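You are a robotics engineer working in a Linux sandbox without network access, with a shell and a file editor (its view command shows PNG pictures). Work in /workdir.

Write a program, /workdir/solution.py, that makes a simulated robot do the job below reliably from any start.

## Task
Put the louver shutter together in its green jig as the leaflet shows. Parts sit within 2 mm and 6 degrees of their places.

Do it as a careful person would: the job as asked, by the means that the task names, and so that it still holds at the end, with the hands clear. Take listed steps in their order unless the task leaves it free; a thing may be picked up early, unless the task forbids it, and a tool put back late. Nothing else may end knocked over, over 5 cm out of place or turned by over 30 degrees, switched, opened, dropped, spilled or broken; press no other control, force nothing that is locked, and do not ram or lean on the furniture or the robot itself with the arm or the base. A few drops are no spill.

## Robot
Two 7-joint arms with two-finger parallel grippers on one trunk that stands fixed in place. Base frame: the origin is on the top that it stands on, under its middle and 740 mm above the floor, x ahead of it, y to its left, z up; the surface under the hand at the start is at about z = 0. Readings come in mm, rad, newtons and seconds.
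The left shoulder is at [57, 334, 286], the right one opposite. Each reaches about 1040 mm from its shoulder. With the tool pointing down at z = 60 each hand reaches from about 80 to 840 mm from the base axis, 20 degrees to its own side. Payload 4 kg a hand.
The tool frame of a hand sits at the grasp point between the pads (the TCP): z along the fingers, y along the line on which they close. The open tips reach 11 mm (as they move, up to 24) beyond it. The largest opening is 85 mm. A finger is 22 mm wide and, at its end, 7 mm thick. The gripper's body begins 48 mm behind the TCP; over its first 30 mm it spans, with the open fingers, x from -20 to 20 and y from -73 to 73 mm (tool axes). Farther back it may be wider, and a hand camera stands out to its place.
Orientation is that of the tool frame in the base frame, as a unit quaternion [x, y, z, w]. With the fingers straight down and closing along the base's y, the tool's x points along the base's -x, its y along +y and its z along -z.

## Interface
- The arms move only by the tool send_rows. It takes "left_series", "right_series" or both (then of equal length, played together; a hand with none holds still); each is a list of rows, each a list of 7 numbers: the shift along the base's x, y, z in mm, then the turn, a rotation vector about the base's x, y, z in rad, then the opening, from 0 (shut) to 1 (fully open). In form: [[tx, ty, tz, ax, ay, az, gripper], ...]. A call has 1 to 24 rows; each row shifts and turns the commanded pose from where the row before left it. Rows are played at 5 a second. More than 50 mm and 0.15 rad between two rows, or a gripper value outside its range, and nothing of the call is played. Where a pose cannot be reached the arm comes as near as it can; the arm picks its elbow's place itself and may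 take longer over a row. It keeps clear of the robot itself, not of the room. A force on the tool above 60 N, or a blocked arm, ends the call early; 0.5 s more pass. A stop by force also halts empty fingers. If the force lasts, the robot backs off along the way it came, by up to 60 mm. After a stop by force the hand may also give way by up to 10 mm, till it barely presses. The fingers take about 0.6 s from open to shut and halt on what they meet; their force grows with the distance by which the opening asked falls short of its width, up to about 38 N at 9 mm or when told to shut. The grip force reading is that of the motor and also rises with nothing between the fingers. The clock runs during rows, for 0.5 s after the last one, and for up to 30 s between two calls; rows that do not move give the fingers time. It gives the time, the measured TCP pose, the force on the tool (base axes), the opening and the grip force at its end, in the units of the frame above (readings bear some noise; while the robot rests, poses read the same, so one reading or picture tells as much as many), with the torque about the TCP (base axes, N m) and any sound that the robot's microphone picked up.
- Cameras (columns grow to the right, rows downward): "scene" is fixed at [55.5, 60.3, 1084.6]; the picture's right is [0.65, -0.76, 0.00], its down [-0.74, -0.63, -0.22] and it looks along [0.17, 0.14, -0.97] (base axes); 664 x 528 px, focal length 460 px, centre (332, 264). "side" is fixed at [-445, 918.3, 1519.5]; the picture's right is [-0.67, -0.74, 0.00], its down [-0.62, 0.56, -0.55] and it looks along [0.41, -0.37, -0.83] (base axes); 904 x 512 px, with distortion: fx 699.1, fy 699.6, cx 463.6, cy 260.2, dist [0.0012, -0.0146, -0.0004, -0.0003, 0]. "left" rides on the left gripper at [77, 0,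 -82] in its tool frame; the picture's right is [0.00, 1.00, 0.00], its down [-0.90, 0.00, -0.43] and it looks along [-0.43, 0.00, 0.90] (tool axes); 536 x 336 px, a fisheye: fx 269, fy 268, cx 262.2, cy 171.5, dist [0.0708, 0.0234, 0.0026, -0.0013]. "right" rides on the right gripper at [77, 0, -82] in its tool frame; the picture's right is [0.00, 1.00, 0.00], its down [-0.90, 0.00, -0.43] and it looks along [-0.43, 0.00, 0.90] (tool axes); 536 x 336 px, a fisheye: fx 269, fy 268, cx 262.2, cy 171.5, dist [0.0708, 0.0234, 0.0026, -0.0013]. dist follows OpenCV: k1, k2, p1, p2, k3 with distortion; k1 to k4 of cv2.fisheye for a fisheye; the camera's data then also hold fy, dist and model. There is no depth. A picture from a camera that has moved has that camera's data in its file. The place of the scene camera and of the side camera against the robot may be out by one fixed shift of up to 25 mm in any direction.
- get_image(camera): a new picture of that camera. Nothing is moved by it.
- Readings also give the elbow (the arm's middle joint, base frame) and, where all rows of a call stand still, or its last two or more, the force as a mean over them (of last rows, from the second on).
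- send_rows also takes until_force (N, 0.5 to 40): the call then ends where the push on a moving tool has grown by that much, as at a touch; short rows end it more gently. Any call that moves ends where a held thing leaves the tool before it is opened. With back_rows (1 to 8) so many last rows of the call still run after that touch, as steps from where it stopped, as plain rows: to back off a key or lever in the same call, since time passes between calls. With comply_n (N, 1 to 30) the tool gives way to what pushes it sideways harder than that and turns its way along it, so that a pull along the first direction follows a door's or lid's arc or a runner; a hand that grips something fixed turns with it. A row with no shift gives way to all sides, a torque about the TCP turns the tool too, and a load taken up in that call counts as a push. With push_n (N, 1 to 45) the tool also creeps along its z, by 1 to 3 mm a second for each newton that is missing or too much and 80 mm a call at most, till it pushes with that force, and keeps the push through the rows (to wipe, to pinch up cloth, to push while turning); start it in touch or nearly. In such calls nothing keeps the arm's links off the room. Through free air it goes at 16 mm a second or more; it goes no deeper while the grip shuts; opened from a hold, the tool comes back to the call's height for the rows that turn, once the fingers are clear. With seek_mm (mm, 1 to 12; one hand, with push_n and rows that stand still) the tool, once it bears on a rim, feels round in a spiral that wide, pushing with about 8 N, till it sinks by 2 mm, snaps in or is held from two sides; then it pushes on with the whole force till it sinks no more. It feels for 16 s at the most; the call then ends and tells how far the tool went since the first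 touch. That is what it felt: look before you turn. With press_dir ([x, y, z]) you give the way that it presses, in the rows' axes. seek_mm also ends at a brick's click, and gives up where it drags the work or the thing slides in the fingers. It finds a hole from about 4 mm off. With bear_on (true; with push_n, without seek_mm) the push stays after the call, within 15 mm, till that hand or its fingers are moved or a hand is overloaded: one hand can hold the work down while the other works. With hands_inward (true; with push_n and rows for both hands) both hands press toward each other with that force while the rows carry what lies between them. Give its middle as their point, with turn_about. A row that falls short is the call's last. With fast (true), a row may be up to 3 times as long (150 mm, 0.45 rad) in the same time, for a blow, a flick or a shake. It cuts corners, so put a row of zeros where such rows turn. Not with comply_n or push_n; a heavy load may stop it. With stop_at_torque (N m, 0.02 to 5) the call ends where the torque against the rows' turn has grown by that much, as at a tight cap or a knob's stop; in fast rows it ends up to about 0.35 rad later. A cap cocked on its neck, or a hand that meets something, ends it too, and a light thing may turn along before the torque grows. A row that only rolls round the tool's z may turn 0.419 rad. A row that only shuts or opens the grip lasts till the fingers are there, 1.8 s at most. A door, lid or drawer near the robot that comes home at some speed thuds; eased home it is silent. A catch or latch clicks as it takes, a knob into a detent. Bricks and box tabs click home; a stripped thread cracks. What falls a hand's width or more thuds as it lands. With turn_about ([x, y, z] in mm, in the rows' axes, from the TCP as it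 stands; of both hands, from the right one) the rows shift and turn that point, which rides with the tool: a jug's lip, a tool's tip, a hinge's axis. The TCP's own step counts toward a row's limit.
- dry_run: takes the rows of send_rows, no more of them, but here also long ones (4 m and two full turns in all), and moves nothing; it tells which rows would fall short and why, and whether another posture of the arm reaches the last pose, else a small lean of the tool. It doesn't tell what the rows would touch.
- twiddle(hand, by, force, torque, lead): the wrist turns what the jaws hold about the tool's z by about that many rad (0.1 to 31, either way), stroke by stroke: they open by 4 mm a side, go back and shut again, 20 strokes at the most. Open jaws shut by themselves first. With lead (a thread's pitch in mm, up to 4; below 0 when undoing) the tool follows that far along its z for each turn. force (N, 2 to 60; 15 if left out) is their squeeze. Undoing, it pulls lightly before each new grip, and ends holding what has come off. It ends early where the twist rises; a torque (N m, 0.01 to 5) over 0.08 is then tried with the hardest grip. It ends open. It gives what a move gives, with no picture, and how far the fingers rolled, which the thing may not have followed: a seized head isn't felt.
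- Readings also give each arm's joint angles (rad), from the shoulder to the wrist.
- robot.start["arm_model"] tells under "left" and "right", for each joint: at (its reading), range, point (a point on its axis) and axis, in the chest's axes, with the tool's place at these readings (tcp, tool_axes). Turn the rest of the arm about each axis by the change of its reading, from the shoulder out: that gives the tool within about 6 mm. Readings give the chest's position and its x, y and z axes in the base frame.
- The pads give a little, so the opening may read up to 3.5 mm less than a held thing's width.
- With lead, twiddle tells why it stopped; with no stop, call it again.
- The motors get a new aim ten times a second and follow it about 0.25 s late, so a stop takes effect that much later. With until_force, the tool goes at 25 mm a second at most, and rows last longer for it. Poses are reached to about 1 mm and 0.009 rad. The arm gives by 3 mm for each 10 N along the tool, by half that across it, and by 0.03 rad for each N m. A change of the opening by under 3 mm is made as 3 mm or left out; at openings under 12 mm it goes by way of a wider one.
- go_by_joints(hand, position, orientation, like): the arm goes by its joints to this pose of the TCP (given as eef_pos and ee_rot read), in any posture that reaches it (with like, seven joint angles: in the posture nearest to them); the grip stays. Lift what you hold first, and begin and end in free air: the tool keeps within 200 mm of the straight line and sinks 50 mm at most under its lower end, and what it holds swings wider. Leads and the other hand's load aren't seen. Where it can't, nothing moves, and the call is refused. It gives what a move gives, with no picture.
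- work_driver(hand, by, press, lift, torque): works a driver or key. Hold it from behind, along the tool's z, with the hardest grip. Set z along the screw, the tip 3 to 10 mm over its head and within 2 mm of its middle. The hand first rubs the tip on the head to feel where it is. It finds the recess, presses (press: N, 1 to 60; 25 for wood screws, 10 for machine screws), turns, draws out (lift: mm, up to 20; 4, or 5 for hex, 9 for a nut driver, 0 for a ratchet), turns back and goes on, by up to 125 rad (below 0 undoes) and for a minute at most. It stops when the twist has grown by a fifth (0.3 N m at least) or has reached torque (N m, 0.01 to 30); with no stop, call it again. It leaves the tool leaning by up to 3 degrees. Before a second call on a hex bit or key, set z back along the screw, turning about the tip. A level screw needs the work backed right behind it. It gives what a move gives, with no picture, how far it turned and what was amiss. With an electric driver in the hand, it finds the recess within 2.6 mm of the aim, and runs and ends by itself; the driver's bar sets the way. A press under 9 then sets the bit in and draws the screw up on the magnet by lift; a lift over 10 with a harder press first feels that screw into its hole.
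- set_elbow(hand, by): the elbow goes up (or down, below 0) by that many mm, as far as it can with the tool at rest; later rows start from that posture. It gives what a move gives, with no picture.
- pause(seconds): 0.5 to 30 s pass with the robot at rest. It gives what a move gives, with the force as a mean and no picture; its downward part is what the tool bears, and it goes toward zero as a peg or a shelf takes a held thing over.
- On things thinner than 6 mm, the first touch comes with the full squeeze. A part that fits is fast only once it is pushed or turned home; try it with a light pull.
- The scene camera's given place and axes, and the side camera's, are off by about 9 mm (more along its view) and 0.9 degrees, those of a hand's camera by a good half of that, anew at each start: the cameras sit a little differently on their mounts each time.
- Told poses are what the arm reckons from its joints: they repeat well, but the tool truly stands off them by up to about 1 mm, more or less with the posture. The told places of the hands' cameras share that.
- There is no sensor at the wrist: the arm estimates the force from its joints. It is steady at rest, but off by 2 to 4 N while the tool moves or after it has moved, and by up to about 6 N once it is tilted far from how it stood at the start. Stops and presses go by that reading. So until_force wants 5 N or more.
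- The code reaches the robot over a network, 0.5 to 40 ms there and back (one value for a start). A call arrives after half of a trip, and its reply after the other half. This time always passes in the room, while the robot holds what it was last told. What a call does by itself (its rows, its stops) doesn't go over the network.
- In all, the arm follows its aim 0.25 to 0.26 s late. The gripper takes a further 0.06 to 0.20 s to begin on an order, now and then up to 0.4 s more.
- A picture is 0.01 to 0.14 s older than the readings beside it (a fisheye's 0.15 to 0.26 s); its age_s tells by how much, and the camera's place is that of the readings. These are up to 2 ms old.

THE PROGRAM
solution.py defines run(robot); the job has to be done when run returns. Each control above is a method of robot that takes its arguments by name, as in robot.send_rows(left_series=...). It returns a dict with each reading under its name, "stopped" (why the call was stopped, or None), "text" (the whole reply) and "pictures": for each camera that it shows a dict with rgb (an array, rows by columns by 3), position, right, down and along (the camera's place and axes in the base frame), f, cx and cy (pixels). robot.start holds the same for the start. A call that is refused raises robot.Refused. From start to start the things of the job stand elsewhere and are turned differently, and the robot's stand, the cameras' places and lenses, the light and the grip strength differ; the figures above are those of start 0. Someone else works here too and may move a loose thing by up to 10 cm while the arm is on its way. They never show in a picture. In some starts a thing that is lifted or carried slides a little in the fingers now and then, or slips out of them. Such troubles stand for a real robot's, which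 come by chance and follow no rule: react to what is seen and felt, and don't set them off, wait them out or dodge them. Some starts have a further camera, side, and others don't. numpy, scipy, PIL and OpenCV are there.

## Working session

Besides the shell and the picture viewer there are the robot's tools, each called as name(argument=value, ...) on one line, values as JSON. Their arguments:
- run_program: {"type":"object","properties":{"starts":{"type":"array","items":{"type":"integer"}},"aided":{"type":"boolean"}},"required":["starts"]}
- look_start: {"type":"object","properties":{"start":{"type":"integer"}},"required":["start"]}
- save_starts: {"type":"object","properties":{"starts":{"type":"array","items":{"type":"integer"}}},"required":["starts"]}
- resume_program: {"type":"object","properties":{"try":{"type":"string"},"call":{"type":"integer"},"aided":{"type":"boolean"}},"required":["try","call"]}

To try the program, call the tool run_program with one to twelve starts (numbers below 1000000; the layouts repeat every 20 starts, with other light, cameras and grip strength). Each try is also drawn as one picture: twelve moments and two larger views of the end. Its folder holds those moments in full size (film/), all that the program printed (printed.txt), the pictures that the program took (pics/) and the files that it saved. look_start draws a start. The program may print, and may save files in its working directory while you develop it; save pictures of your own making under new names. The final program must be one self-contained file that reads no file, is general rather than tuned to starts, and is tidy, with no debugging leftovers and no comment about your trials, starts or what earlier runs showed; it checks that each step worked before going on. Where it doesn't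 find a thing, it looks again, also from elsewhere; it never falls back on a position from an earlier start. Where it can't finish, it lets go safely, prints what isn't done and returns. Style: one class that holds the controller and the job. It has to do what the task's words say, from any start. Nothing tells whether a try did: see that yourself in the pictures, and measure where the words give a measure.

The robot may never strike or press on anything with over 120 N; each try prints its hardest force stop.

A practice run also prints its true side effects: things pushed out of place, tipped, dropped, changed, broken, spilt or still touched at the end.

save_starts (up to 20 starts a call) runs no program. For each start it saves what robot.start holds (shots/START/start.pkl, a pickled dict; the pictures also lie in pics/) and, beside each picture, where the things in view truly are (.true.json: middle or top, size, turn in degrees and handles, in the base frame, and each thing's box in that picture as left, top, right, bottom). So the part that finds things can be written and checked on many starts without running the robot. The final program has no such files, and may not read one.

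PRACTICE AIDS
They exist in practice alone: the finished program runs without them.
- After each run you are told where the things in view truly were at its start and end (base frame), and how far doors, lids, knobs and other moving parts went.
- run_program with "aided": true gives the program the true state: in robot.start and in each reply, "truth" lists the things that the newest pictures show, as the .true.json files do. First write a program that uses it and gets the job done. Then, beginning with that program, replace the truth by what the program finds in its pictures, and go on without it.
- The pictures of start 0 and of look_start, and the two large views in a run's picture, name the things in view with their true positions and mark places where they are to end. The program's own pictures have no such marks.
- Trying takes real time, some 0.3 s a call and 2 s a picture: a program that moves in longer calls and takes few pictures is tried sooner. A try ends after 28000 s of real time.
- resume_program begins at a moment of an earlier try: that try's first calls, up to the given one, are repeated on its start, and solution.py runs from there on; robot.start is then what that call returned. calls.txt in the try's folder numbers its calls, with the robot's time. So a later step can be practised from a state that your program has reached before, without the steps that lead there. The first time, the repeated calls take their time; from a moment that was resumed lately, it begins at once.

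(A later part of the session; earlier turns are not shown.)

```bash
cd /workdir; cat src/e_class.py | sed -n 1,520p
```

```text
# ---------------------------------------------------------------- the controller and the job

TABLE_AREA = ((0, 780), (-660, 800))
SURVEY_HEIGHT = 320.0
SURVEY_STATIONS = ((480, 140, 250), (310, 10, 175), (480, 320, 120), (520, 470, 190), (360, 620, 260))
SWEEP_CHANGES = ((0, 0, 0), (-30, 60, -35), (20, -70, 35))
LOOK_HEIGHT = 56.0
SPOTS_COMPARED = 40
DETOUR_COST = 12.0
HANDOVER_COST = 14.0
RETRY_COST = 1.5
CRAMPED_COST = 10.0
HANDS_APART = 6.0
PEG_FORCE = 7.0
PRESS_FORCE = 32.0
PUSH_LENGTHS = (16, 30, 55, 80, 110)
ATTEMPTS = 8
USUAL_JOINTS = [0.0, 0.3, 0.0, 1.5, 0.0, 1.4]
MAX_ROWS = 24
FRAME_KINDS = ("hinge stile", "plain stile", "rail")


class ShutterAssembly:
    """Builds the shutter; a step that cannot be done raises RuntimeError."""

    def __init__(self, robot):
        self.robot = robot
        self.troubles = (RuntimeError, ValueError, robot.Refused)
        self.reading = robot.start
        self.opening = {hand: FULL_OPENING for hand in HANDS}
        self.mount = {hand: Record(pose=np.eye(4), table=None) for hand in HANDS}
        self.held = {hand: None for hand in HANDS}
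        self.active = None
        self.sweeps = 0
        self.tried = []
        self.focus = None
        self.losses = {}
        self.jig = None
        self.fixtures = []
        self.loose = []
        self.places = leaflet_places()

    def seated(self):
        return [place.item for place in self.places if place.item]

    def things(self):
        return self.fixtures + self.seated() + self.loose

    # ------------------------------------------------------------ moving

    def tool(self, hand):
        pose = shift(*self.reading[hand + "_eef_pos"])
        pose[:3, :3] = Rotation.from_quat(self.reading[hand + "_ee_rot"]).as_matrix()
        return pose

    def rows(self, hand, poses):
        share = self.opening[hand] / FULL_OPENING
        return [[*offset(a, b).tolist(), share] for a, b in zip([self.tool(hand)] + poses, poses)]

    def follow(self, hand, poses, **options):
        """Play the poses; tells whether the tool arrived without a stop."""
        rows = self.rows(hand, poses)
        for first in range(0, len(rows), MAX_ROWS):
            series = rows[first:first + MAX_ROWS]
            self.reading = self.robot.send_rows(**{hand + "_series": series}, **options)
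            if self.held[hand]:
                self.focus = self.tool(hand)[:3, 3]
            distance, angle = gap(self.tool(hand), poses[first + len(series) - 1])
            if self.reading["stopped"] or distance > 8 or angle > 4:
                return False
        return True

    def arm_bodies(self, hand):
        tool, elbow = self.tool(hand), np.array(self.reading[hand + "_elbow"])
        return [(tool, gripper_boxes(self.reading[hand + "_width"])), limb(shoulder(hand), elbow, 55),
                limb(elbow, transform(tool, -WRIST_TO_TCP * Z), 50)]

    def furniture(self, but=()):
        """All that stands still, except for some things."""
        room = bodies([item for item in self.things() if all(item is not own for own in but)])
        return room + [(UPRIGHT, np.r_[TRUNK, TABLE])]

    def obstacles(self, hand):
        """What this hand and its load have to keep clear of."""
        load = self.held[other(hand)]
        carried = [(self.tool(other(hand)) @ load.grip, SHAPES[load.kind].boxes)] if load else []
        return solids(self.furniture() + self.arm_bodies(other(hand)) + carried)

    def route(self, hand, goal):
        """A free path to the goal, as low and as direct as arm and room allow; None without one.

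        Near its ends it may pass closer to things, and to each as close as the end itself is.
        """
        start, scene, load = self.tool(hand), self.obstacles(hand), self.held[hand]
        points, stride = gripper_skin(self.opening[hand]), 24.0 if load else 35.0
        if load:
            points = np.r_[points, transform(load.grip, skin(SHAPES[load.kind].boxes, 9))]
        ends = [(end, clearances(transform(end, points), scene, 15) - 2) for end in (start, goal)]
        now = posture(hand, start)

        def free(pose, wanted):
            margins = [np.minimum(room, wanted / 2) + wanted / 140 * np.hypot(*(pose - end)[:2, 3])
                       for end, room in ends]
            return (clearances(transform(pose, points), scene, 15) > np.minimum(*margins).clip(max=wanted)).all()

        def leg(first, last, wanted):
            yaw = heading(first, last)
            for turn in (yaw, yaw - np.copysign(360, yaw)):
                path = blend(first, last, turn, stride, split=2)
                arm = posture(hand, [first] + path)
                if np.abs(np.diff(arm.roll)).max() < 180:
                    within_reach = (np.abs(arm.roll).max() < max(ROLL_LIMIT + 8, abs(now.roll[0]) + 3)
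                                    and arm.strain.max() < max(1, now.strain[0]) + 0.1)
                    return within_reach and all(free(pose, wanted) for pose in path[::-8] + path) and path[1::2]
            return None

        groups = waypoints(start, goal, points)
        for wanted in (14, 8, 3):
            path = find_way(hand, start, goal, groups, functools.partial(leg, wanted=wanted))
            if path:
                return path
            print('  no way with', wanted)  #dbg
        return None

    def travel(self, hand, goal):
        """Take the tool to the goal; where the arm cannot go on, it comes back the same way."""
        start, path = self.tool(hand), self.route(hand, goal)
        if path is None:
            raise RuntimeError(f"the {hand} hand has no free way to {goal[:3, 3].round()}")
        if not self.follow(hand, path):
            reason = self.reading["stopped"]
            if not reason:
                reached = np.argmin([sum(gap(self.tool(hand), pose)) for pose in path])
                back = [*path[:reached][::-1], start]
                self.follow(hand, blend(self.tool(hand), back[0]) + back[1:])
            raise RuntimeError(f"the {hand} hand did not get through: {reason or 'out of reach'}")
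        droop = posture(hand, goal).elbow[0] - self.reading[hand + "_elbow"][2]
        if droop > 10:
            self.reading = self.robot.set_elbow(hand=hand, by=float(droop))
            print('  elbow', round(droop), np.degrees(self.reading[hand + '_joint angles']).round(), offset(goal, self.tool(hand)).round(2))  #dbg

    def rise(self, hand, height):
        """Take the tool straight up, and the arm out of a posture that leans backward or winds the wrist too far."""
        self.slide(hand, max(height - self.tool(hand)[2, 3], 0) * Z, 25.0)
        joints = np.degrees(self.reading[hand + "_joint angles"])
        wrist, backward = SIDE[hand] * joints[6], joints[1] < 0
        roll = wrist + wrap(posture(hand, self.tool(hand)).roll[0] - wrist)
        eased = np.clip(roll, -EASY_ROLL, EASY_ROLL)
        if backward or abs(roll) > ROLL_LIMIT + 8:
            self.slide(hand, max(SURVEY_HEIGHT - self.tool(hand)[2, 3], 0) * Z, 25.0)
            self.follow(hand, blend(self.tool(hand), self.tool(hand) @ spin(Z, eased - roll)))
            print('  unwound', round(roll), np.degrees(self.reading[hand + '_joint angles']).round())  #dbg
        if backward:
            self.reading = self.robot.go_by_joints(hand=hand, position=list(self.reading[hand + "_eef_pos"]),
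                                                   orientation=list(self.reading[hand + "_ee_rot"]),
                                                   like=USUAL_JOINTS + [float(np.radians(SIDE[hand] * eased))])
            print('  unflipped', np.degrees(self.reading[hand + '_joint angles']).round())  #dbg

    def park(self, hand):
        rest = shift(200, 720 * SIDE[hand], SURVEY_HEIGHT) @ spin(Z, 240 * SIDE[hand]) @ DOWN
        if gap(self.tool(hand), rest)[0] > 120:
            self.travel(hand, rest)

    def take_over(self, hand):
        """Clear the room for this hand."""
        self.park(other(hand))
        self.active = hand

    # ------------------------------------------------------------ looking

    def picture(self, hand):
        """A view from the hand's camera, once the arm is at rest."""
        self.reading = self.robot.pause(seconds=0.5)
        picture = self.robot.get_image(camera=hand)["pictures"][hand]
        own = gripper_boxes(self.reading[hand + "_width"])[:-BOXES_BEHIND_CAMERA]
        screens = [(self.tool(hand), own), (np.eye(4), TRUNK)] + self.arm_bodies(other(hand))
        screens += bodies([item for item in self.fixtures if item.kind == "leaflet"])
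        return make_view(picture, self.mount[hand], screens)

    def pictures_from(self, hand, poses):
        """A picture from each of the tool poses that the hand can get to."""
        views = []
        for pose in poses:
            if effort(hand, pose) < np.inf:
                self.take_over(hand)
                try:
                    self.travel(hand, pose)
                    views.append(self.picture(hand))
                except RuntimeError as trouble:
                    print(f"One look less: {trouble}")
                    self.rise(hand, 100)
        return views

    def sweep(self):
        """Pictures of the whole table from both hands, each time from somewhat other places."""
        dx, dy, turn = SWEEP_CHANGES[self.sweeps % len(SWEEP_CHANGES)]
        self.sweeps += 1
        return [view for hand in HANDS for view in self.pictures_from(
            hand, [shift(x + dx, (y + dy) * SIDE[hand], SURVEY_HEIGHT) @ spin(Z, (yaw + turn) * SIDE[hand]) @ DOWN
                   for x, y, yaw in SURVEY_STATIONS])]

    def look_round(self, hand, centre):
        """Close pictures of a point on the table from three sides."""
        home = np.degrees(np.arctan2(*(shoulder(hand) - centre)[1::-1]))
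        poses = []
        for turn, height in ((-110, 200), (0, 150), (110, 200)):
            choices = [shift(*centre[:2], height) @ spin(Z, home) @ spin(Y, lean) @ spin(Z, turn) @ DOWN
                       for lean in (0, -15, 15, -30, 30)]
            poses += [pose for pose in choices if effort(hand, pose) < 4][:1]
        return self.pictures_from(hand, poses)

    def calibrate(self, views, reaches):
        """Fit the jig together with the true places of the cameras on the hands."""
        unknowns = [resting(self.jig, 20)] + [unknown(mount, 10, 1) for mount in self.mount.values()]
        for kind, stage in zip(("jig plate", "jig"), reaches):
            self.jig.kind = kind
            fit(views, [self.jig], self.things(), unknowns, stage)
            unknowns += [unknown(view.drift, 0.4, 0.06) for view in views]
            for view in views:
                mask_screens(view)

    def survey(self):
        """Find the jig, calibrate on it, and find all else on the table."""
        if self.jig: return  #dbg
        for hand in HANDS:
            self.rise(hand, SURVEY_HEIGHT)
        views = []
        for _ in SWEEP_CHANGES:
            views += self.sweep()
            for mount in self.mount.values():
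                mount.table = table_colour([view for view in views if view.mount is mount])
            self.jig = find_jig(views, TABLE_AREA)
            if self.jig:
                break
        else:
            raise RuntimeError("the jig is not to be seen")
        self.calibrate(views, [(14, 9, 6), (4,)])
        leaflet = find_leaflet(views, self.jig)
        self.fixtures = [self.jig, leaflet, thing("wall", shift(leaflet.pose[0, 3]))]
        for view in views:
            view.screens += bodies([leaflet])
            view.drift.pose = np.eye(4)
        for hand in HANDS[::-1]:
            views += self.look_round(hand, self.jig.pose[:3, 3])
        self.calibrate(views, [(10, 6, 4), (4, 3, 2, 2)])
        print('jig', pv(self.jig.pose), 'leaflet', pv(leaflet.pose), round(leaflet.evidence, 2), [pv(m.pose) for m in self.mount.values()])  #dbg
        self.take_stock(views, TABLE_AREA)
        if self.missing():
            self.take_stock(views + self.sweep(), TABLE_AREA)

    def missing(self):
        """The kinds of the parts that are still needed but have no known place, one for each."""
        needed = Counter(place.kind for place in self.places if not place.item)
        return needed - Counter(item.kind for item in self.loose + [*filter(None, self.held.values())])

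    def take_stock(self, views, area, least=0.6):
        """Forget the loose parts that are gone from their places, and look for the missing ones."""
        for item in list(self.loose):
            near = [view for view in nearest_views(views, item) if shown(view, item) > 0.7]
            if len(near) > 1:
                fit(near, [item], self.things(), [resting(item, 1.5)], (3, 2))
                if evidence(near, item, self.things()) < 0.5:
                    print('  gone', item.kind, pv(item.pose), round(evidence(near, item, self.things()), 2))  #dbg
                    self.loose = [loose for loose in self.loose if loose is not item]
        unseen = {"rack", "peg block"} - {item.kind for item in self.fixtures}
        for item in recognise(views, area, FIXTURES, unseen | {"full " + kind for kind in unseen}, self.things()):
            if item.kind == "full rack":
                item.kind = "rack"
                self.loose += [thing("slat", item.pose @ place) for place in RACK_PLACES]
            self.fixtures.append(item)
        found = recognise(views, area, LOOSE_PARTS, self.missing(), self.things(), least)
        for item in sorted(found, key=lambda item: -item.evidence):
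            print('  found', item.kind, pv(item.pose), round(item.evidence, 2), item.kind in self.missing())  #dbg
            if item.kind in self.missing():
                self.loose.append(item)

    def adopt_stray(self, views, area, place):
        """Look for a part that lies anyhow, and again from close by; one in an empty place counts as seated."""
        goal, entry = matching_pose(place, self.jig), PARTS[place.kind].entry
        slope = np.degrees(entry / np.linalg.norm(long_axis(place.kind))) / 2
        hints = [goal @ shift(z=rise * entry) @ spin(Y, tilt * slope)
                 for rise, tilt in ((0, 0), (0.3, 0), (0.6, 0), (1, 0), (0.5, 1), (0.5, -1))]
        hints += [rack.pose @ slot for rack in self.fixtures for slot in RACK_PLACES
                  if (rack.kind, place.kind) == ("rack", "slat")]
        item = find_stray(views, place.kind, area, self.things(), hints)
        if item:
            centre = item.pose[:3, 3]
            views += self.look_round(self.active, centre) or self.look_round(other(self.active), centre)
            area = around(centre, long_axis(item.kind).max() + 50)
            item = find_stray(views, place.kind, area, self.things(), [item.pose])
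        if not item:
            return False
        print('  adopted', self.robot.true(item))  #dbg
        for empty in self.places:
            if empty.kind == item.kind and not empty.item:
                aside, height = misfit(item, item.pose, matching_pose(empty, self.jig))
                if aside < 3 and height < (7.5 if item.kind == "peg" else 3) and not self.off_centre(item, empty):
                    empty.item = item
                    if item.kind == "peg":
                        self.confirm(self.active, empty)
                    return True
        item.stray = True
        self.loose.append(item)
        return True

    def search(self, place):
        """Take stock where the work was last, and of the whole table if a part for the place is missing after that."""
        centre, views, self.opening = self.focus, [], dict.fromkeys(HANDS, FULL_OPENING)
        for hand, area in ((self.active, around(centre)), (other(self.active), around(centre)), (None, TABLE_AREA)):
            views += self.look_round(hand, centre) if hand else self.sweep()
            if len(views) > 1:
                self.take_stock(views, area, 0.72)
                while self.missing()[place.kind] and self.adopt_stray(views, area, place):
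                    pass
                if not self.missing()[place.kind]:
                    return
        self.losses[place.kind] = centre

    def measure(self, view, item, guesses, spread):
        """Fit a part and the frame in the jig to one view; tells how well the part is confirmed.

        A rail lies loose till it is pegged, so the one under a peg is looked for farther afield.
        """
        best_fit(view, spread, self.things(), guesses, (10, 6, 3))
        frame = [bar for bar in self.seated() if bar.kind in FRAME_KINDS and bar is not item]
        for bar in frame:
            if (item.kind, bar.kind) == ("peg", "rail") and gap(bar.pose, item.pose)[0] < PEG_Y:
                play = unknown(bar, (1, 3, 0.05), (0.01, 0.01, 1), bar.pose)
                best_fit(view, play, self.things(), [bar.pose @ shift(y=y) for y in (0, -2.5, 2.5, -5, 5)], (4, 2))
        unknowns = [spread, unknown(view.drift, 0.5, 0.08)]
        unknowns += [unknown(bar, (0.4, 0.4, 0.05), (0.01, 0.01, 0.2)) for bar in frame]
        fit([view], [item, self.jig] + frame, self.things(), unknowns, (3, 2))
        return evidence([view], item, self.things())

    # ------------------------------------------------------------ planning a grip

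    def choice(self, hand, grip, cost):
        """A hand with a grip; what has been tried for the present place costs more."""
        wear = sum(RETRY_COST * (1 + (earlier.grip is grip)) for earlier in self.tried if earlier.hand == hand)
        return Record(hand=hand, grip=grip, cost=cost + grip.cost + wear)

    def endings(self, place):
        """Each hand with each grip that can seat a part in the place, the cheapest first."""
        kind, goal = PARTS[place.kind], matching_pose(place, self.jig)
        scene = solids(self.furniture([item for item in self.loose if item.stray]))
        endings = []
        for hand, grip in itertools.product(HANDS, kind.grips):
            stance = grip.seats and best_stance(hand, goal @ kind.alike @ grip.tool, grip.width, scene, kind.shortfalls)
            if stance:
                endings.append(self.choice(hand, grip, stance.cost))
        return sorted(endings, key=lambda ending: ending.cost)

    def any_grips(self, kind, cost):
        return sorted((self.choice(hand, grip, cost) for grip in PARTS[kind].grips for hand in HANDS),
                      key=lambda choice: choice.cost)

    def picks(self, item, choices, bound=WORST_PLAN, improving=True):
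        """Plans to pick the item up with one of the hands and grips, which come cheapest first."""
        scene, plans = solids(self.furniture([item])), []
        for choice in choices:
            cost = choice.cost + 0.3 * (choice.hand != self.active)
            if choice.cost >= bound:
                break
            tools = item.pose @ PARTS[item.kind].alike @ choice.grip.tool
            stance = best_stance(choice.hand, tools, choice.grip.width, scene, bound=bound - cost)
            if stance:
                plans.append(Record(item=item, hand=choice.hand, grip=choice.grip, stance=stance,
                                    cost=cost + stance.cost, meeting=None))
                bound = plans[-1].cost if improving else bound
        return sorted(plans, key=lambda plan: plan.cost)

    def meeting(self, item, stances):
        """The best pose in the air for a part that both hands hold, and its cost."""
        poses = meeting_poses(*(stances[hand].tool for hand in HANDS))
        costs = sum(effort(hand, poses @ stances[hand].tool) for hand in HANDS) + 0.01 * poses[:, 2, 3]
        scene, shell = solids(self.furniture([item])), skin(SHAPES[item.kind].boxes, 20)
        points = np.concatenate([shell] + [transform(s.tool, gripper_skin(s.opening + 20)) for s in stances.values()])
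        best, bound = None, WORST_PLAN
        for n in np.argsort(costs):
            if costs[n] >= bound:
                break
            beneath = transform(poses[n], shell) * [1, 1, 0] + 40 * Z
            cost = costs[n] + 0.15 * (40 - clearance(beneath, scene, 40))
            if cost < bound and clearance(transform(poses[n], points), scene) > 20:
                best, bound = poses[n], cost
        return best, bound

    def plan_handover(self, item, endings, bound):
        """The best way to pick the item up with one hand and pass it to the other; None without one."""
        takers = endings + [choice for choice in self.any_grips(item.kind, DETOUR_COST) if choice.grip.seats]
        givers = [choice for choice in self.any_grips(item.kind, 0) if choice.grip.cost < MAKESHIFT_COST]
        pairs = [(plan.cost + taker.cost + HANDOVER_COST, plan, taker)
                 for plan in self.picks(item, givers, bound, improving=False)
                 for taker in takers if taker.hand != plan.hand]
        best, trials = None, 0
        for cost, plan, taker in sorted(pairs, key=lambda pair: pair[0])[:1500]:
            if cost + 3 > bound or trials > 40:
                break
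            giver = stance_at(inverse(item.pose) @ plan.stance.tool, plan.stance.width)
            tools = PARTS[item.kind].alike @ taker.grip.tool
            for tool in tools[np.abs(np.abs(tools[:, :3, 1] @ giver.tool[:3, 1]) - 0.5) > 0.49]:
                stances = {plan.hand: giver, taker.hand: stance_at(tool, taker.grip.width)}
                if hands_gap(*stances.values()) > HANDS_APART:
                    pose, extra = self.meeting(item, stances)
                    trials += 1
                    if pose is not None and cost + extra < bound:
                        bound = cost + extra
                        best = Record(**{**vars(plan), "cost": bound, "meeting": Record(pose=pose, stances=stances)})
        return best

    def best_plan(self, items, endings):
        """How to take up one of the items, the first rather than the later ones; None if there is no way.

        Best is one grip for the whole way, then a new grip from the table or in the air, and last just
        to get the part into the open.
        """
        choices = self.any_grips(items[0].kind, DETOUR_COST)
        useful = sorted(endings + [choice for choice in choices if choice.grip.seats], key=lambda choice: choice.cost)
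        best, bound = None, WORST_PLAN
        for rank, item in enumerate(items):
            for plan in self.picks(item, useful, bound - rank)[:1]:
                best, bound = plan, plan.cost + rank
        for item in items:
            best = self.plan_handover(item, endings, best.cost if best else WORST_PLAN) or best
        for item in items:
            best = best or next(iter(self.picks(item, choices)), None)
        return best

    def plan(self, place):
        """A plan for a part that has gone astray, or else for a near one; a cornered part is pushed free first."""
        goal, endings = matching_pose(place, self.jig), self.endings(place)
        items = [item for item in self.loose if item.kind == place.kind]
        if not items:
            self.focus = self.losses.pop(place.kind, goal[:3, 3])
            raise RuntimeError(f"no {place.kind} is to be seen")
        items.sort(key=lambda item: gap(item.pose, goal)[0])
        for group in filter(None, ([item for item in items if item.stray], items)):
            best = self.best_plan(group, endings)
            if not best or best.item.stray and best.stance.cost + len(self.tried) > CRAMPED_COST:
                for push in itertools.chain.from_iterable(map(self.pushes, group)):
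                    self.push_free(push)
                    raise RuntimeError(f"the {place.kind} had to be pushed free")
            if best:
                return best
        raise RuntimeError(f"there is no way to take hold of the {place.kind}")

    def ways_out(self, item):
        """Straight shifts that take a cornered part to where it can be gripped, the best first."""
        points, room = transform(item.pose, outline(item.kind)) + 2 * Z, solids(self.furniture([item]))
        least, ways = min(clearance(points, room), 0) - 1, []
        for length, angle in itertools.product(PUSH_LENGTHS, range(0, 360, 15)):
            step = length * (self.jig.pose @ spin(Z, angle))[:3, 0] * [1, 1, 0]
            if clearance(swept(points, step), room) > least:
                plans = self.picks(thing(item.kind, moved(item.pose, step)), self.any_grips(item.kind, 0), 8)
                ways += [(plan.cost + length / 25, step) for plan in plans[:1]]
        return [step for _, step in sorted(ways, key=lambda way: way[0])]

    def pushes(self, item):
        """Ways for the shut fingers to shift a cornered part.

        They drag a part by its top. A peg is better pushed from behind, since from above it only rolls a short way.
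        """
        fingers, own, room = gripper_skin(0.0), solids(bodies([item])), solids(self.furniture([item]))
        foot = np.r_[item.pose[:2, 3], transform(item.pose, outline(item.kind))[:, 2].min() + 2.5 + fingertip(0)]
        steps, rolls = self.ways_out(item), item.kind == "peg"
        strokes = [(foot, step, False) for step in steps if rolls]
        strokes += [(foot - rolls * step / 2, (1 + rolls) * step, True) for step in steps
                    if not rolls or np.linalg.norm(step) < 20]
        for (start, stroke, on_top), hand, yaw in itertools.product(strokes, HANDS, (90, -90, 0, 180)):
            facing = spin(Z, np.degrees(np.arctan2(stroke[1], stroke[0])) + yaw - 90 * on_top) @ DOWN
            outward, distance = (Z, 0) if on_top else (-unit(stroke), 3)
            tools = (shift(*start + n * outward) @ facing for n in itertools.count(3))
            tool = next(tool for tool in tools if clearance(transform(tool, fingers), own) > distance)
            reached = [moved(tool, share * stroke + rise * Z) for share in (0, 1) for rise in (0, 70)]
            if effort(hand, reached).max() < np.inf and clearance(swept(transform(tool, fingers), stroke), room) > 1.5:
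                yield Record(item=item, hand=hand, tool=tool, stroke=stroke, on_top=on_top)

    def free_spots(self, item, near):
        """Poses with room round the part, among the things on the table or in the empty jig; the nearest first."""
        table = Delaunay([known.pose[:2, 3] for known in self.things() if known.kind != "wall"])
        grounds = [shift(*point) for point in itertools.product(range(200, 560, 45), range(-540, 660, 45))
                   if table.find_simplex(point) >= 0]
        if item.kind in FRAME_KINDS:
            grounds += [self.jig.pose @ shift(x, y, JIG_PAD) for x in (-25, 25) for y in (-50, 0, 50)]
        grounds.sort(key=lambda ground: np.hypot(ground[0, 3] - 380, ground[1, 3] - near[1]))
        scene = solids(bodies([known for known in self.things() if known is not item]) + [(UPRIGHT, TRUNK)])
        points = skin(SHAPES[item.kind].boxes, 15)
        for ground, yaw, rest in itertools.product(grounds, range(0, 360, 30), PARTS[item.kind].rests):
            pose = ground @ spin(Z, yaw) @ rest
            if clearance(transform(pose, points) + 20 * Z, scene) > 19:
                yield pose

    # ------------------------------------------------------------ handling a part

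    def set_opening(self, hand, opening):
        self.opening[hand] = opening
        self.follow(hand, [self.tool(hand)] * 3)

    def trim(self, hand, goal):
        """Bring the tool as near to a close goal as the steps of the arm's aim allow."""
        for _ in range(4):
            miss = offset(self.tool(hand), goal) / AIM_STEP
            step = np.trunc(miss + 0.43 * np.sign(miss)) * AIM_STEP
            if not step.any():
                break
            end = moved(self.tool(hand), step[:3], step[3:])
            if not self.follow(hand, blend(self.tool(hand), end, stride=15) + [end]):
                raise RuntimeError(f"the {hand} hand fell short: {self.reading['stopped']}")

    def slide(self, hand, step, stride=14.0, **options):
        """Shift the tool along a straight line; tells whether it got all the way."""
        tool = self.tool(hand)
        return self.follow(hand, blend(tool, moved(tool, step), stride=stride), **options)

    def holds(self, hand, width):
        return max(width - 4.5, 1.2) < self.reading[hand + "_width"] < width + 2

    def grasp(self, hand, item, stance, reach, spread):
```

```bash
cd /workdir; cat src/e_class.py | sed -n 520,861p
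```

```text
    def grasp(self, hand, item, stance, reach, spread):
        """Look at the part from that far short of the stance, then go in and shut the fingers on it."""
        grip = inverse(item.pose) @ stance.tool
        self.opening[hand] = min(stance.opening + 20, FULL_OPENING)
        self.travel(hand, moved(stance.tool, reach * stance.way))
        self.loose = [loose for loose in self.loose if loose is not item]
        view = self.picture(hand)
        fit([view], [item], self.things(), [spread], (10, 6, 3, 2))
        print('  look', round(evidence([view], item, self.things()), 2), pv(item.pose), 'moved', offset(spread.prior, item.pose)[:3].round(1), self.robot.true(item))  #dbg
        if evidence([view], item, self.things()) < 0.42:
            raise RuntimeError(f"the {item.kind} is not where it was")
        goal = item.pose @ grip
        self.opening[hand] = stance.opening
        self.trim(hand, moved(goal, reach * stance.way))
        self.slide(hand, (goal - self.tool(hand))[:3, 3] @ stance.way * stance.way, 5.0, until_force=10)
        if gap(self.tool(hand), goal)[0] < 3.5:
            self.set_opening(hand, 0.0)
            print('  gripped', self.reading[hand + '_width'], self.reading[hand + '_grip_force'], self.reading[hand + '_ft_force'], pv(inverse(goal) @ self.tool(hand)))  #dbg
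            if self.holds(hand, stance.width):
                item.grip, item.width = inverse(grip), stance.width
                self.held = {hand: item, other(hand): None}
                return
            self.set_opening(hand, stance.opening)
        self.slide(hand, reach * stance.way)
        raise RuntimeError(f"the fingers did not get the {item.kind}")

    def shifted_lengthwise(self, hand):
        """Whether the bar that was just gripped has been moved since the last look."""
        item, view = self.held[hand], self.picture(hand)
        item.pose = self.tool(hand) @ item.grip
        fit([view], [item], self.things(), [unknown(item, (2, 2, 1), 1)], (8, 4, 2))
        print('  cross', item.kind, round(cross_evidence(view, item, self.things()), 2), self.robot.true(item))  #dbg
        return cross_evidence(view, item, self.things()) < 0.45

    def pick(self, hand, item, stance):
        """Take hold of a part and lift it over the table's clutter."""
        lowest = transform(stance.tool, gripper_skin(stance.opening))[:, 2].min()
        reach = max(LOOK_HEIGHT - lowest, 30) / stance.way[2]
        spread = unknown(item, (3, 3, 0.5), (0.7, 0.7, 3)) if item.stray else resting(item, 3)
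        self.focus = item.pose[:3, 3]
        self.take_over(hand)
        self.grasp(hand, item, stance, reach, spread)
        if item.kind != "peg" and len(self.tried) < ATTEMPTS / 2 and self.shifted_lengthwise(hand):
            self.set_opening(hand, stance.opening)
            self.held[hand] = None
            self.slide(hand, reach * stance.way)
            raise RuntimeError(f"the {item.kind} was moved as the hand came down")
        if not self.slide(hand, (reach + 5) * stance.way):
            raise RuntimeError(f"the {item.kind} did not come up: {self.reading['stopped']}")

    def push_free(self, push):
        """Shift a part that no grip can take into the open, where it has to be found anew."""
        hand = push.hand
        print('  push', hand, pv(push.tool), push.stroke, push.on_top)  #dbg
        self.focus = push.item.pose[:3, 3]
        self.take_over(hand)
        self.opening[hand] = 0.0
        self.travel(hand, moved(push.tool, 60 * Z))
        self.trim(hand, moved(push.tool, 60 * Z))
        self.loose = [loose for loose in self.loose if loose is not push.item]
        arrived = self.slide(hand, -60 * Z, 5.0, until_force=8)
        if push.on_top:
            self.slide(hand, push.stroke, 3.0, push_n=7, until_force=20)
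        elif arrived:
            self.slide(hand, push.stroke, 4.0, until_force=12)
        self.slide(hand, 60 * Z)

    def hand_over(self, giver, meeting):
        """Pass the load to the other hand in the air."""
        item, taker = self.held[giver], other(giver)
        self.travel(giver, meeting.pose @ meeting.stances[giver].tool)
        self.measure_load(giver)
        item.pose = self.tool(giver) @ item.grip
        stance = meeting.stances[taker]
        self.grasp(taker, item, stance_at(item.pose @ stance.tool, stance.width), 40, unknown(item, 1.5, 1))
        self.set_opening(giver, meeting.stances[giver].opening)
        self.slide(giver, -60 * self.tool(giver)[:3, 2])
        self.take_over(taker)

    def put_down(self, hand, stance):
        """Lower the load till it touches, and leave it there."""
        item = self.held[hand]
        self.slide(hand, min(stance.tool[2, 3] + 20 - self.tool(hand)[2, 3], 0) * Z, 5.0, until_force=8)
        self.slide(hand, (stance.tool[2, 3] - 1.5 - self.tool(hand)[2, 3]) * Z, 2.0, until_force=8)
        self.set_opening(hand, stance.opening)
        item.pose, item.stray, self.held[hand] = stance.tool @ item.grip, False, None
        self.loose.append(item)
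        self.slide(hand, 50 * Z)

    def put_aside(self, hand, place):
        """Put the load on the free spot from which it can best go on to the place."""
        item, tool, scene = self.held[hand], self.tool(hand), solids(self.furniture())
        middle, endings, choices = (tool + self.jig.pose @ place.pose)[:3, 3] / 2, self.endings(place), []
        for spot in self.free_spots(item, middle):
            stance = best_stance(hand, spot @ PARTS[item.kind].alike @ inverse(item.grip), item.width, scene, bound=12)
            if stance:
                onward = [plan.cost for plan in self.picks(thing(item.kind, spot), endings)]
                choices.append((stance.cost + min(onward, default=WORST_PLAN), stance))
            if len(choices) == SPOTS_COMPARED:
                break
        for _, stance in sorted(choices, key=lambda choice: choice[0]):
            if self.route(hand, moved(stance.tool, 45 * Z)):
                print('  aside', pv(stance.tool @ item.grip), round(_, 1), len(choices))  #dbg
                self.travel(hand, moved(stance.tool, 45 * Z))
                return self.put_down(hand, stance)
        lowest = transform(tool @ item.grip, outline(item.kind))[:, 2].min()
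        self.put_down(hand, stance_at(moved(tool, -lowest * Z), item.width))

    def measure_load(self, hand):
        """Find how the part sits in the fingers, in which it may have slid or swung; tells by what angle it has."""
        item, view, tool = self.held[hand], self.picture(hand), self.tool(hand)
        if not self.holds(hand, item.width):
            raise RuntimeError(f"the {item.kind} slipped out of the hand")
        pads, before, wanted = tool @ shift(z=fingertip(item.width) - 6), tool @ item.grip, 0.33
        play = np.array((1, 0.5, 2.5) if item.kind == "peg" else (2, 1, 3))
        for scale, swing in [(1, 8), (1.7, 8)] + [(1, 48)] * (item.kind != "peg"):
            item.pose = before
            spread = unknown(item, play * (scale, 1, scale), (1, 0.4 * swing, 1), pads)
            guesses = [pads @ shift(x * scale, 0, z * scale) @ spin(Y, angle) @ inverse(pads) @ before
                       for x, z in ((0, 0), (0, 4), (4, 0), (-4, 0)) for angle in range(-swing, swing + 1, 4)]
            seen = self.measure(view, item, guesses, spread)
            print('  in hand', round(seen, 2), pv(inverse(before) @ item.pose), self.reading[hand + '_width'], self.robot.true(item))  #dbg
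            if seen - surprise(spread) > wanted:
                item.grip, wanted = inverse(tool) @ item.pose, seen - surprise(spread) + 0.06
            if seen > 0.63:
                break
        return gap(before, tool @ item.grip)[1]

    def insert(self, hand, goal, grip, stages, force=12):
        """Lower the load toward the goal in stages; tells whether it got through them.

        A stage shifts the load along the goal's x and y, turns it about y and z, and lowers it to a height.
        """
        def height():
            return (inverse(goal) @ self.tool(hand) @ grip)[2, 3]

        for x, y, tilt, yaw, low in stages:
            self.trim(hand, goal @ shift(x, y, height()) @ spin(Z, yaw) @ spin(Y, tilt) @ inverse(grip))
            before = pv(inverse(goal) @ self.tool(hand) @ grip)  #dbg
            self.slide(hand, (low - height()) * goal[:3, 2], 1.3, until_force=force)
            print('  insert', before, '->', pv(inverse(goal) @ self.tool(hand) @ grip), self.reading[hand + '_ft_force'])  #dbg
            if height() > max(low, 0) + 3.5:
                return False
        return True

    def insert_bar(self, hand, place, turn, low, end, nudge):
        """Lead a bar into its place with that end first, and look whether it followed the fingers."""
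        item, kind, goal = self.held[hand], PARTS[place.kind], matching_pose(place, self.jig)
        stages = [(x * end + nudge, y, tilt * end, yaw * end, height) for x, y, tilt, yaw, height in kind.stages]
        if not self.insert(hand, goal, item.grip @ inverse(turn), stages + [(0, 0, 0, 0, low or -1.5)]):
            return False
        self.measure_load(hand)
        return misfit(item, self.tool(hand) @ item.grip, goal)[1] < (low + kind.entry) / 2

    def askew(self, place):
        """Whether the rail at a peg's place has crept so far out that the holes do not meet."""
        if place.kind != "peg":
            return False
        in_stile, in_rail = (matching_pose(place, self.jig, [joint]) for joint in place.joints)
        print('  askew', (inverse(in_stile) @ in_rail)[:2, 3].round(1))  #dbg
        return abs((inverse(in_stile) @ in_rail)[1, 3]) > 1.8 + 0.3 * len(self.tried)

    def square(self, place):
        """Pinch a seated rail back into its place."""
        place.item.pose = matching_pose(place, self.jig)
        for plan in self.picks(place.item, self.endings(place))[:1]:
            hand, opening, reach = plan.hand, plan.stance.opening + 4, 40 * plan.stance.way
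            print('  square', hand, pv(inverse(place.item.pose) @ plan.stance.tool), opening)  #dbg
            self.take_over(hand)
            self.opening[hand] = opening
            self.travel(hand, moved(plan.stance.tool, reach))
            self.trim(hand, moved(plan.stance.tool, reach))
            if self.slide(hand, -reach, 5.0, until_force=10):
                self.trim(hand, plan.stance.tool)
                self.set_opening(hand, 0.0)
                self.set_opening(hand, opening)
            self.slide(hand, reach)

    def insert_peg(self, hand, place, turn, low, nudge):
        """Lead a peg into the rail's hole and then, drawing the rail along, into the stile's."""
        grip, step = self.held[hand].grip @ inverse(turn), nudge * unit(self.tool(hand)[:3, 0] * [1, 1, 0])
        in_stile, in_rail = (moved(matching_pose(place, self.jig, [joint]), step) for joint in place.joints)
        return (self.insert(hand, in_rail, grip, PARTS["peg"].stages, PEG_FORCE)
                and self.insert(hand, in_stile, grip, [(0, 0, 0, 0, low)], PEG_FORCE))

    def seat(self, hand, place):
        """Put the load into its place and let it go; tells False if the grip or the place is not fit for that."""
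        item, kind, goal = self.held[hand], PARTS[place.kind], matching_pose(place, self.jig)
        tools = goal @ kind.alike @ inverse(item.grip)
        tools = tools[tools[:, :3, 2] @ goal[:3, 2] < -0.7]
        stance = best_stance(hand, tools, item.width, solids(self.furniture()), kind.shortfalls)
        if not stance:
            return False
        way, low, turn = goal[:3, 2], stance.shortfall, inverse(goal) @ stance.tool @ item.grip
        aside = 11 * (item.kind == "peg") * stance.tool[:3, 1]
        hover = moved(stance.tool, (kind.entry + kind.hover) * way + aside)
        if not self.route(hand, hover):
            return False
        self.travel(hand, hover)
        watched = np.sign((inverse(goal) @ stance.tool @ CAMERA)[0, 3])
        for end, nudge in ((watched, 0), (-watched, 0), (watched, 1.2), (-watched, -1.2)):
            if self.measure_load(hand) > 10 or self.askew(place):
                return False
            if (self.insert_peg(hand, place, turn, low, nudge) if item.kind == "peg"
                    else self.insert_bar(hand, place, turn, low, end, nudge)):
                break
            self.slide(hand, (hover - self.tool(hand))[:3, 3] @ way * way)
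            self.slide(hand, aside)
        else:
            raise RuntimeError("it does not go in")
        goal = matching_pose(place, self.jig)
        if not low:
            error = (goal + self.jig.pose @ place.pose) / 2 - self.tool(hand) @ item.grip
            self.trim(hand, moved(self.tool(hand), error[:3, 3] * [1, 1, 0]))
            print('  centred', error[:2, 3].round(1), ((goal + self.jig.pose @ place.pose) / 2 - self.tool(hand) @ item.grip)[:2, 3].round(1), (goal - self.jig.pose @ place.pose)[:2, 3].round(1), self.reading[hand + '_ft_force'])  #dbg
        self.set_opening(hand, stance.opening)
        item.pose, item.stray = goal @ turn, False
        self.held[hand], place.item = None, item
        self.slide(hand, (45 - low) * way)
        return True

    def station_over(self, hand, height):
        """A pose of the tool at that height over where it is, as upright as arm and room allow."""
        tool, scene = moved(self.tool(hand), (height - self.tool(hand)[2, 3]) * Z), self.obstacles(hand)
        for pose in (upright(tool, share) for share in (1, 0.75, 0.5, 0.25)):
            if effort(hand, pose) < np.inf and clearance(transform(pose, gripper_skin(self.opening[hand])), scene) > 6:
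                return pose
        return tool

    def inspect(self, hand, place):
        """Look at a seated part; tells how far it is to the side of its place and over it."""
        item, goal = place.item, matching_pose(place, self.jig)
        self.travel(hand, self.station_over(hand, 100))
        item.pose = moved(item.pose, goal[:3, 3] - item.pose[:3, 3])
        guesses = [moved(item.pose, rise * goal[:3, 2]) for rise in np.arange(0, PARTS[place.kind].entry, 2.5)]
        seen = self.measure(self.picture(hand), item, guesses, unknown(item, (1, 1, 8), (1, 1, 1), goal))
        print('  confirm', round(seen, 2), pv(inverse(self.jig.pose @ place.pose) @ nearest_alike(item, self.jig.pose @ place.pose)), np.round(misfit(item, item.pose, goal), 1), self.robot.true(item))  #dbg
        return misfit(item, item.pose, goal) if seen > 0.45 else (np.inf, np.inf)

    def press(self, hand, place, height):
        """Push home with the shut fingers a part that stands that high; tells how high it is felt to end."""
        goal, half = matching_pose(place, self.jig), SHAPES[place.kind].boxes[:, 1].max(0)
        top = transform(goal, (half[2] + height / 2) * Z)
        top[2] = goal[2, 3] + np.abs(goal[2, :3]) @ half
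        tool = self.station_over(hand, 100)
        tips = transform(tool, gripper_skin(0.0))
        tool = moved(tool, top - tips[tips[:, 2] < tips[:, 2].min() + 1].mean(0))
        self.opening[hand] = 0.0
        self.travel(hand, moved(tool, (height + 8) * Z))
        self.trim(hand, moved(tool, (height + 8) * Z))
        self.slide(hand, -(height + 8 + 10) * Z, 1.5, until_force=PRESS_FORCE)
        felt = self.tool(hand)[2, 3] - tool[2, 3]
        print('  press', round(felt, 1), self.reading[hand + '_ft_force'], self.robot.true(place.item))  #dbg
        self.slide(hand, 30 * Z)
        return felt

    def off_centre(self, item, place):
        """Whether the part's middle is too far from its place in the jig."""
        return np.hypot(*(item.pose - self.jig.pose @ place.pose)[:2, 3]) > PARTS[place.kind].leeway

    def confirm(self, hand, place):
        """Make sure that a part which was let go is home; pegs are a push fit."""
        if place.kind == "peg":
            aside, height = 0, abs(self.press(hand, place, FRAME_HEIGHT / 2 - PEG_FOOT))
        else:
            aside, height = self.inspect(hand, place)
            if aside < 4 and 3 < height < PARTS[place.kind].entry - 4:
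                height = 2 * abs(self.press(hand, place, height))
                aside, seen = self.inspect(hand, place)
                height = min(height, seen)
        if aside > 4 or height > 3 or self.off_centre(place.item, place):
            place.item = None
            raise RuntimeError("it is not in its place")

    # ------------------------------------------------------------ the job

    def bring(self, place):
        """Take a part to the place, with a new grip on the way if no one grip serves at both ends."""
        for _ in range(4):
            if self.askew(place):
                self.square(place.joints[1][0])
            t0 = _time.process_time()  #dbg
            plan = self.plan(place)
            print(place.name, 'call', self.robot.n, plan.hand, 'cost %.1f %.1f' % (plan.cost, plan.stance.cost), 'grip', pv(inverse(plan.item.pose) @ plan.stance.tool), plan.stance.opening, 'MEET ' + pv(plan.meeting.pose) + pv(plan.meeting.stances[other(plan.hand)].tool) if plan.meeting else '', 'cpu %.1f' % (_time.process_time() - t0))  #dbg
            self.tried.append(plan)
            self.pick(plan.hand, plan.item, plan.stance)
            if plan.meeting:
                self.hand_over(plan.hand, plan.meeting)
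            if self.seat(self.active, place):
                return self.confirm(self.active, place)
            self.measure_load(self.active)
            self.put_aside(self.active, place)
        raise RuntimeError("there is no way to bring it")

    def free_hands(self, place):
        """Put down what is held, and lift the hands clear of the work."""
        for hand, item in self.held.items():
            if item:
                self.set_opening(hand, 0.0)
                if not self.holds(hand, item.width):
                    self.held[hand] = None
        for hand in sorted(HANDS, key=lambda hand: bool(self.held[hand])):
            if self.held[hand]:
                self.take_over(hand)
            self.rise(hand, 100)
            if self.held[hand]:
                self.measure_load(hand)
                self.put_aside(hand, place)

    def fill(self, place):
        """Get a part into the place; after a mishap, take stock where it happened and try again."""
        self.tried, self.focus = [], matching_pose(place, self.jig)[:3, 3]
        for attempt in range(ATTEMPTS):
            try:
                if attempt:
                    self.free_hands(place)
                    self.search(place)
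                return None if place.item else self.bring(place)
            except self.troubles as trouble:
                print(f"{place.name}: {trouble}")
                self.robot.mishap(self)  #dbg
        raise RuntimeError(f"{place.name} could not be put in")

    def run(self):
        """Fill the places in the leaflet's order, take the hands away and tell how it went."""
        place = self.places[0]
        try:
            self.survey()
            for place in self.places:
                if place.item: continue  #dbg
                self.robot.checkpoint(self)  #dbg
                self.fill(place)
        except self.troubles as trouble:
            print(f"Giving up: {trouble}.")
        try:
            self.free_hands(place)
            for hand in HANDS:
                self.park(hand)
        except self.troubles as trouble:
            print(f"The hands are not parked: {trouble}.")
        empty = [place.name for place in self.places if not place.item]
        print("Not done: " + ", ".join(empty) if empty else "The shutter is together.")
```

```bash
cd /workdir; sed -n 235,300p solution.py; sed -n 1,120p src/d_parts.py
```

```text
        marks.append(line((mouth - 3.5, back, 14), (mouth + 3.5, back, 14), spacing=2.5))
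        for x in (mouth - 4.25, mouth + 4.25):
            marks.append(line((x, back + side, 14), (x, face - side, 14), spacing=2.0))
            marks.append(line((x - 2 * slope, face, 12), (x - 18 * slope, face, -4),
                              (side * Y, side * Y), spacing=5.0))
    if side > 0:
        hinges = [box(65 * end, 105 * end, -22.5, -17, 6.5, 12.5) for end in (-1, 1)]
        barrels = box_edges(hinges)
        marks.append(barrels[barrels[:, 1] < -18])
        boxes = boxes + hinges
    return shape(boxes, edges, marks)


def jig_shape():
    """The origin is on the plate's top; the hinge side lies toward -x."""
    boxes = [block(238, 344.3, -JIG_HEIGHT, 0), block(122.2, 201, 0, JIG_PAD - 1.6)]
    for a, b in itertools.product((-1, 1), repeat=2):
        boxes += [box(96 * a, 111 * a, 116 * b, 150.3 * b, 0, 9.6),
                  box(65.4 * a, 94.8 * a, 151.3 * b, 164.6 * b, 0, 9.6)]
    return shape(boxes, marks=[ring(0, 161.4 * end, 0, 4) for end in (-1, 1)])


def leaflet_shape():
    """The board runs up z from its lower edge; the stand and the space behind count as solid."""
    corners = [(0, -210, 300), (0, -210, 0), (0, 210, 0), (0, 210, 300)]
    edges = [line(a, b, (-X, -X), spacing=10) for a, b in zip(corners, corners[1:])]
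    return shape([box(0, 170, -210, 210, 0, 300)], np.concatenate(edges))


SHAPES = {
    "jig": jig_shape(),
    "jig plate": shape(jig_shape().boxes[:2]),
    "leaflet": leaflet_shape(),
    "wall": shape([box(190, 400, -1200, 1200, 0, 1200)]),
    "rack": shape([block(50, 215, 0, 9)] + [block(50, 20, 9, 18) + (0, RACK_PITCH * k, 0) for k in np.arange(-3.5, 4)]),
    "full rack": shape([block(50, 215, 0, 18)] + [SLAT + (0, RACK_PITCH * k, 22) for k in range(-3, 4)]),
    "peg block": shape([block(34, 160, 0, 20)], marks=[ring(0, y, 20, 5) for y in (-54, -18, 18, 54)]),
    "hinge stile": stile_shape(1),
    "plain stile": stile_shape(-1),
    "rail": shape([block(190, 40, 0, 14), block(121, 40, -14, 0)], marks=holes(PEG_X, 0, 14, 5.5)),
    "cover": shape([block(300, 34, -4.5, 4.5)], marks=holes(PEG_Y, -4.5, 4.5, 5.8)),
    "slat": shape([SLAT], box_edges([SLAT], 12)),
    "peg": shape([block(9, 9, -PEG_LENGTH / 2, PEG_LENGTH / 2)]),
}


def long_axis(kind):
    """From a part's middle to one of its ends."""
    half = SHAPES[kind].boxes[0, 1]
    return half * (half == half.max())


def peg_outline(eye):
    """Edge samples of a chamfered peg's silhouette as seen from the eye (peg frame)."""
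    half = PEG_LENGTH / 2
    rims = np.concatenate([ring(0, 0, end * z, radius, count=28)[:, :3] for end in (-1, 1)
                           for z, radius in ((half, PEG_RADIUS - 1.3), (half - 1.3, PEG_RADIUS))])
    sight = unit(eye)
    rims = transform(spin(Z, np.degrees(np.arctan2(sight[1], sight[0])) + 90), rims)
    across = unit(np.cross(sight, Z + 1e-3 * X))
    rays = rims - eye
    flat = rays @ np.c_[across, np.cross(sight, across)] / (rays @ sight)[:, None]
    hull = rims[ConvexHull(flat).vertices]
    sides = np.roll(hull, -1, 0) - hull
    counts = np.maximum(np.linalg.norm(sides, axis=1).round().astype(int), 1)
    shares = np.concatenate([(np.arange(count) + 0.5) / count for count in counts])


# ---------------------------------------------------------------- the parts and their places

def grips_on(face, width, top, leans, offsets, depths, landmark=0, cost=0.0):
    """Grips across the y of a frame in the part, from above its z; each choice is listed best first.

    The landmark is the x of a feature that the camera has to see while the part is held.
    """
    grips = []
    for flip, lean, (a, along), (d, depth) in itertools.product((0, 180), leans, enumerate(offsets), enumerate(depths)):
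        tips = shift(along, 0, top - depth + 11 * abs(np.sin(np.radians(lean))))
        tool = tips @ spin(Z, flip) @ DOWN @ spin(Y, lean) @ shift(z=-fingertip(width))
        marks = transform(inverse(tool @ CAMERA), np.array([[-landmark, 0, top], [landmark, 0, top]]))
        angles = np.degrees(np.arctan2(-marks[:, 0], marks[:, 2]))
        if not landmark or ((angles > -3) & (angles < 30)).any():
            grips.append(Record(tool=face @ tool, width=width, seats=face is UPRIGHT,
                                cost=cost + ((lean - leans[0]) / 20) ** 2 + 0.15 * a + 0.6 * d))
    return grips


def fallen_grips(rolls, width, top, depths):
    """Grips on a bar that has rolled over by one of these angles."""
    return [grip for roll in rolls
            for grip in grips_on(spin(X, roll), width, top, (0, -14, 14), (0, -25, 25, -45, 45, -55, 55), depths)]


def peg_grips():
    """Grips at a peg's end, best with its side toward the camera; for a lying one also across it or from end to end."""
    grips = grips_on(UPRIGHT, 9.7, 19, (0, -15, -30), (0, -4, 4), (17, 13))
    grips += grips_on(UPRIGHT, 9.7, 19, (15, 30), (0, -4, 4), (17, 13), cost=3.0)
    grips += grips_on(spin(Y, 90), 9.7, PEG_RADIUS, (0,), (0, -8, 8, -16, 16, -20, 20), (8,))
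    return grips + grips_on(spin(Y, 90) @ spin(Z, 90), PEG_LENGTH, PEG_RADIUS, (0,), (0, -4, 4, -7.5, 7.5), (8,),
                            cost=MAKESHIFT_COST)


def part(grips, alike, rests, entry, stages=(), shortfalls=(0,), hover=10, leeway=3.5):
    """How a kind of part is handled; it is seated down its own z.

    alike: turns that leave it unchanged; rests: poses in which it is put on the table; entry:
    height over its place where it begins to engage; stages: see `insert`; shortfalls: heights
    over its place at which it may be let go; hover: height over the entry for the last look;
    leeway: how far to the side of its place its middle may be seen to end.
    """
    return Record(grips=sorted(grips, key=lambda grip: grip.cost), alike=np.array(alike), rests=rests,
                  entry=entry, stages=stages, shortfalls=shortfalls, hover=hover, leeway=leeway)


def bar_rests(width, height):
    return [shift(z=(width if roll % 180 else height) / 2) @ spin(X, roll) for roll in (0, 90, -90, 180)]


def stile(side):
    grips = grips_on(UPRIGHT, 34, 14, LEANS, (0, -15, 15, -30, 30, -45, 45), (22, 15, 9), 55)
    grips += fallen_grips((90, -90), 28, 17, (22, 12)) + fallen_grips((180,), 34, 14, (20, 10))
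    return part(grips, [UPRIGHT], bar_rests(34, 28), 10, [(0, 1.8 * side, 0, 0, 6)])


MAKESHIFT_COST = 4.0
WORST_PLAN = 50.0
LEGS_TRIED = 2500
TRAVEL_LEVELS = (48, 58, 70, 90, 125, 190, 280, 380)
MEETING_PLACES = np.array([shift(x, y, z) @ spin(Z, yaw) @ spin(X, roll) for x, y, z, yaw, roll in itertools.product(
    (270, 340, 410), range(-280, 281, 70), (85, 130, 220), (0, -30, 30), (0, -15, 15))])
LEANS = (0, -12, 12, -24, 24, -36, 36)
BOTH_WAYS = [UPRIGHT, spin(Z, 180)]
ANY_WAY = BOTH_WAYS + [spin(X, 180), spin(Y, 180)]
PARTS = {
    "hinge stile": stile(1),
    "plain stile": stile(-1),
    "rail": part(grips_on(UPRIGHT, 40, 14, LEANS, (0, -12, 12, -25, 25, -40, 40), (20, 14, 9), 84)
                 + fallen_grips((90,), 28, 20, (22, 12)) + fallen_grips((180,), 40, 14, (20, 10)),
                 BOTH_WAYS, bar_rests(40, 28), 14, [(-2, 1.5, 4.5, 0, 13), (1.2, 1.5, 2.5, 0, 8)]),
    "cover": part(grips_on(UPRIGHT, 34, 4.5, LEANS, (-45, 45, -55, 55, -70, 70, -85, 85), (7,), 136)
                  + fallen_grips((90,), 9, 17, (18, 10)), ANY_WAY, bar_rests(34, 9)[:2], 13,
                  [(0, 0, 3, 0, 11), (0, 0, 1.5, 0, 7.5), (0, -2.3, 1, 1, 6.5), (0, 2.3, 1, -1, 6.5)],
                  hover=8, leeway=1.6),
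    "slat": part(grips_on(UPRIGHT, 5.6, 13, (-14, -20, -26), (0,), (13, 10, 8))
                 + fallen_grips((90,), 26, 2.9, (4.8,)), ANY_WAY, bar_rests(5.85, 26)[:2], 31,
                 [(-3, -0.3, 6, 0, 28.5), (1.0, -0.3, 3, 0, 22)], (9, 14, 17, 20, 22), 16),
    "peg": part(peg_grips(), [spin(X, flip) @ spin(Z, yaw) for flip in (0, 180) for yaw in range(0, 360, 15)],
                [shift(z=19), shift(z=PEG_RADIUS) @ spin(Y, 90)], FRAME_HEIGHT - PEG_FOOT,
                [(0, 0, 0, 0, 28), (0, 0, 0, 0, 16)], (6.5,), 12),
}


def leaflet_places():
    """The places in the jig's frame, in the leaflet's order.

    Each names the earlier places that it has to match, with the points (x, y) where it meets them.
    """
    def place(name, kind, pose, *joints):
        return Record(name=name, kind=kind, pose=pose, joints=joints, item=None)

    lengthwise, middle = spin(Z, -90), FRAME_HEIGHT / 2
    stiles = {x: place(kind, kind, shift(x, 0, middle) @ lengthwise)
              for kind, x in (("hinge stile", -PEG_X), ("plain stile", PEG_X))}
    rails = {y: place(f"rail {n}", "rail", shift(0, y, middle) @ spin(Z, 180 * (y < 0)),
                      *[(stiles[x], (x, y)) for x in stiles])
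             for n, y in enumerate((PEG_Y, -PEG_Y), 1)}
    pegs = [place(f"peg {n}", "peg", shift(x, y, PEG_FOOT + PEG_LENGTH / 2), (stiles[x], (x, y)), (rails[y], (x, y)))
            for n, (x, y) in enumerate(itertools.product(stiles, rails), 1)]
    slats = [place(f"slat {n}", "slat", shift(0, y, 16) @ spin(X, SLOT_SLANT),
                   *[(stiles[x], (0.85 * x, y)) for x in stiles])
             for n, y in enumerate(SLOT_PITCH * np.arange(3, -4, -1), 1)]
    covers = [place(f"cover {n}", "cover", shift(x, 0, FRAME_HEIGHT + 4.5) @ lengthwise,
                    *[(stiles[x], (x, y)) for y in rails])
              for n, x in enumerate((PEG_X, -PEG_X), 1)]
    return [*stiles.values(), *rails.values(), *pegs, *slats, *covers]


def matching_pose(place, jig, joints=None):
    """Where the part has to go so as to meet the parts that are in already, at all joints or just at these."""
    if not place.joints:
        return jig.pose @ place.pose
    points, errors = [], []
    for earlier, point in joints or place.joints:
        actual = inverse(jig.pose) @ nearest_alike(earlier.item, jig.pose @ earlier.pose)
        points.append(np.r_[point, FRAME_HEIGHT / 2])
        errors.append(transform(actual @ inverse(earlier.pose), points[-1]) - points[-1])
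```

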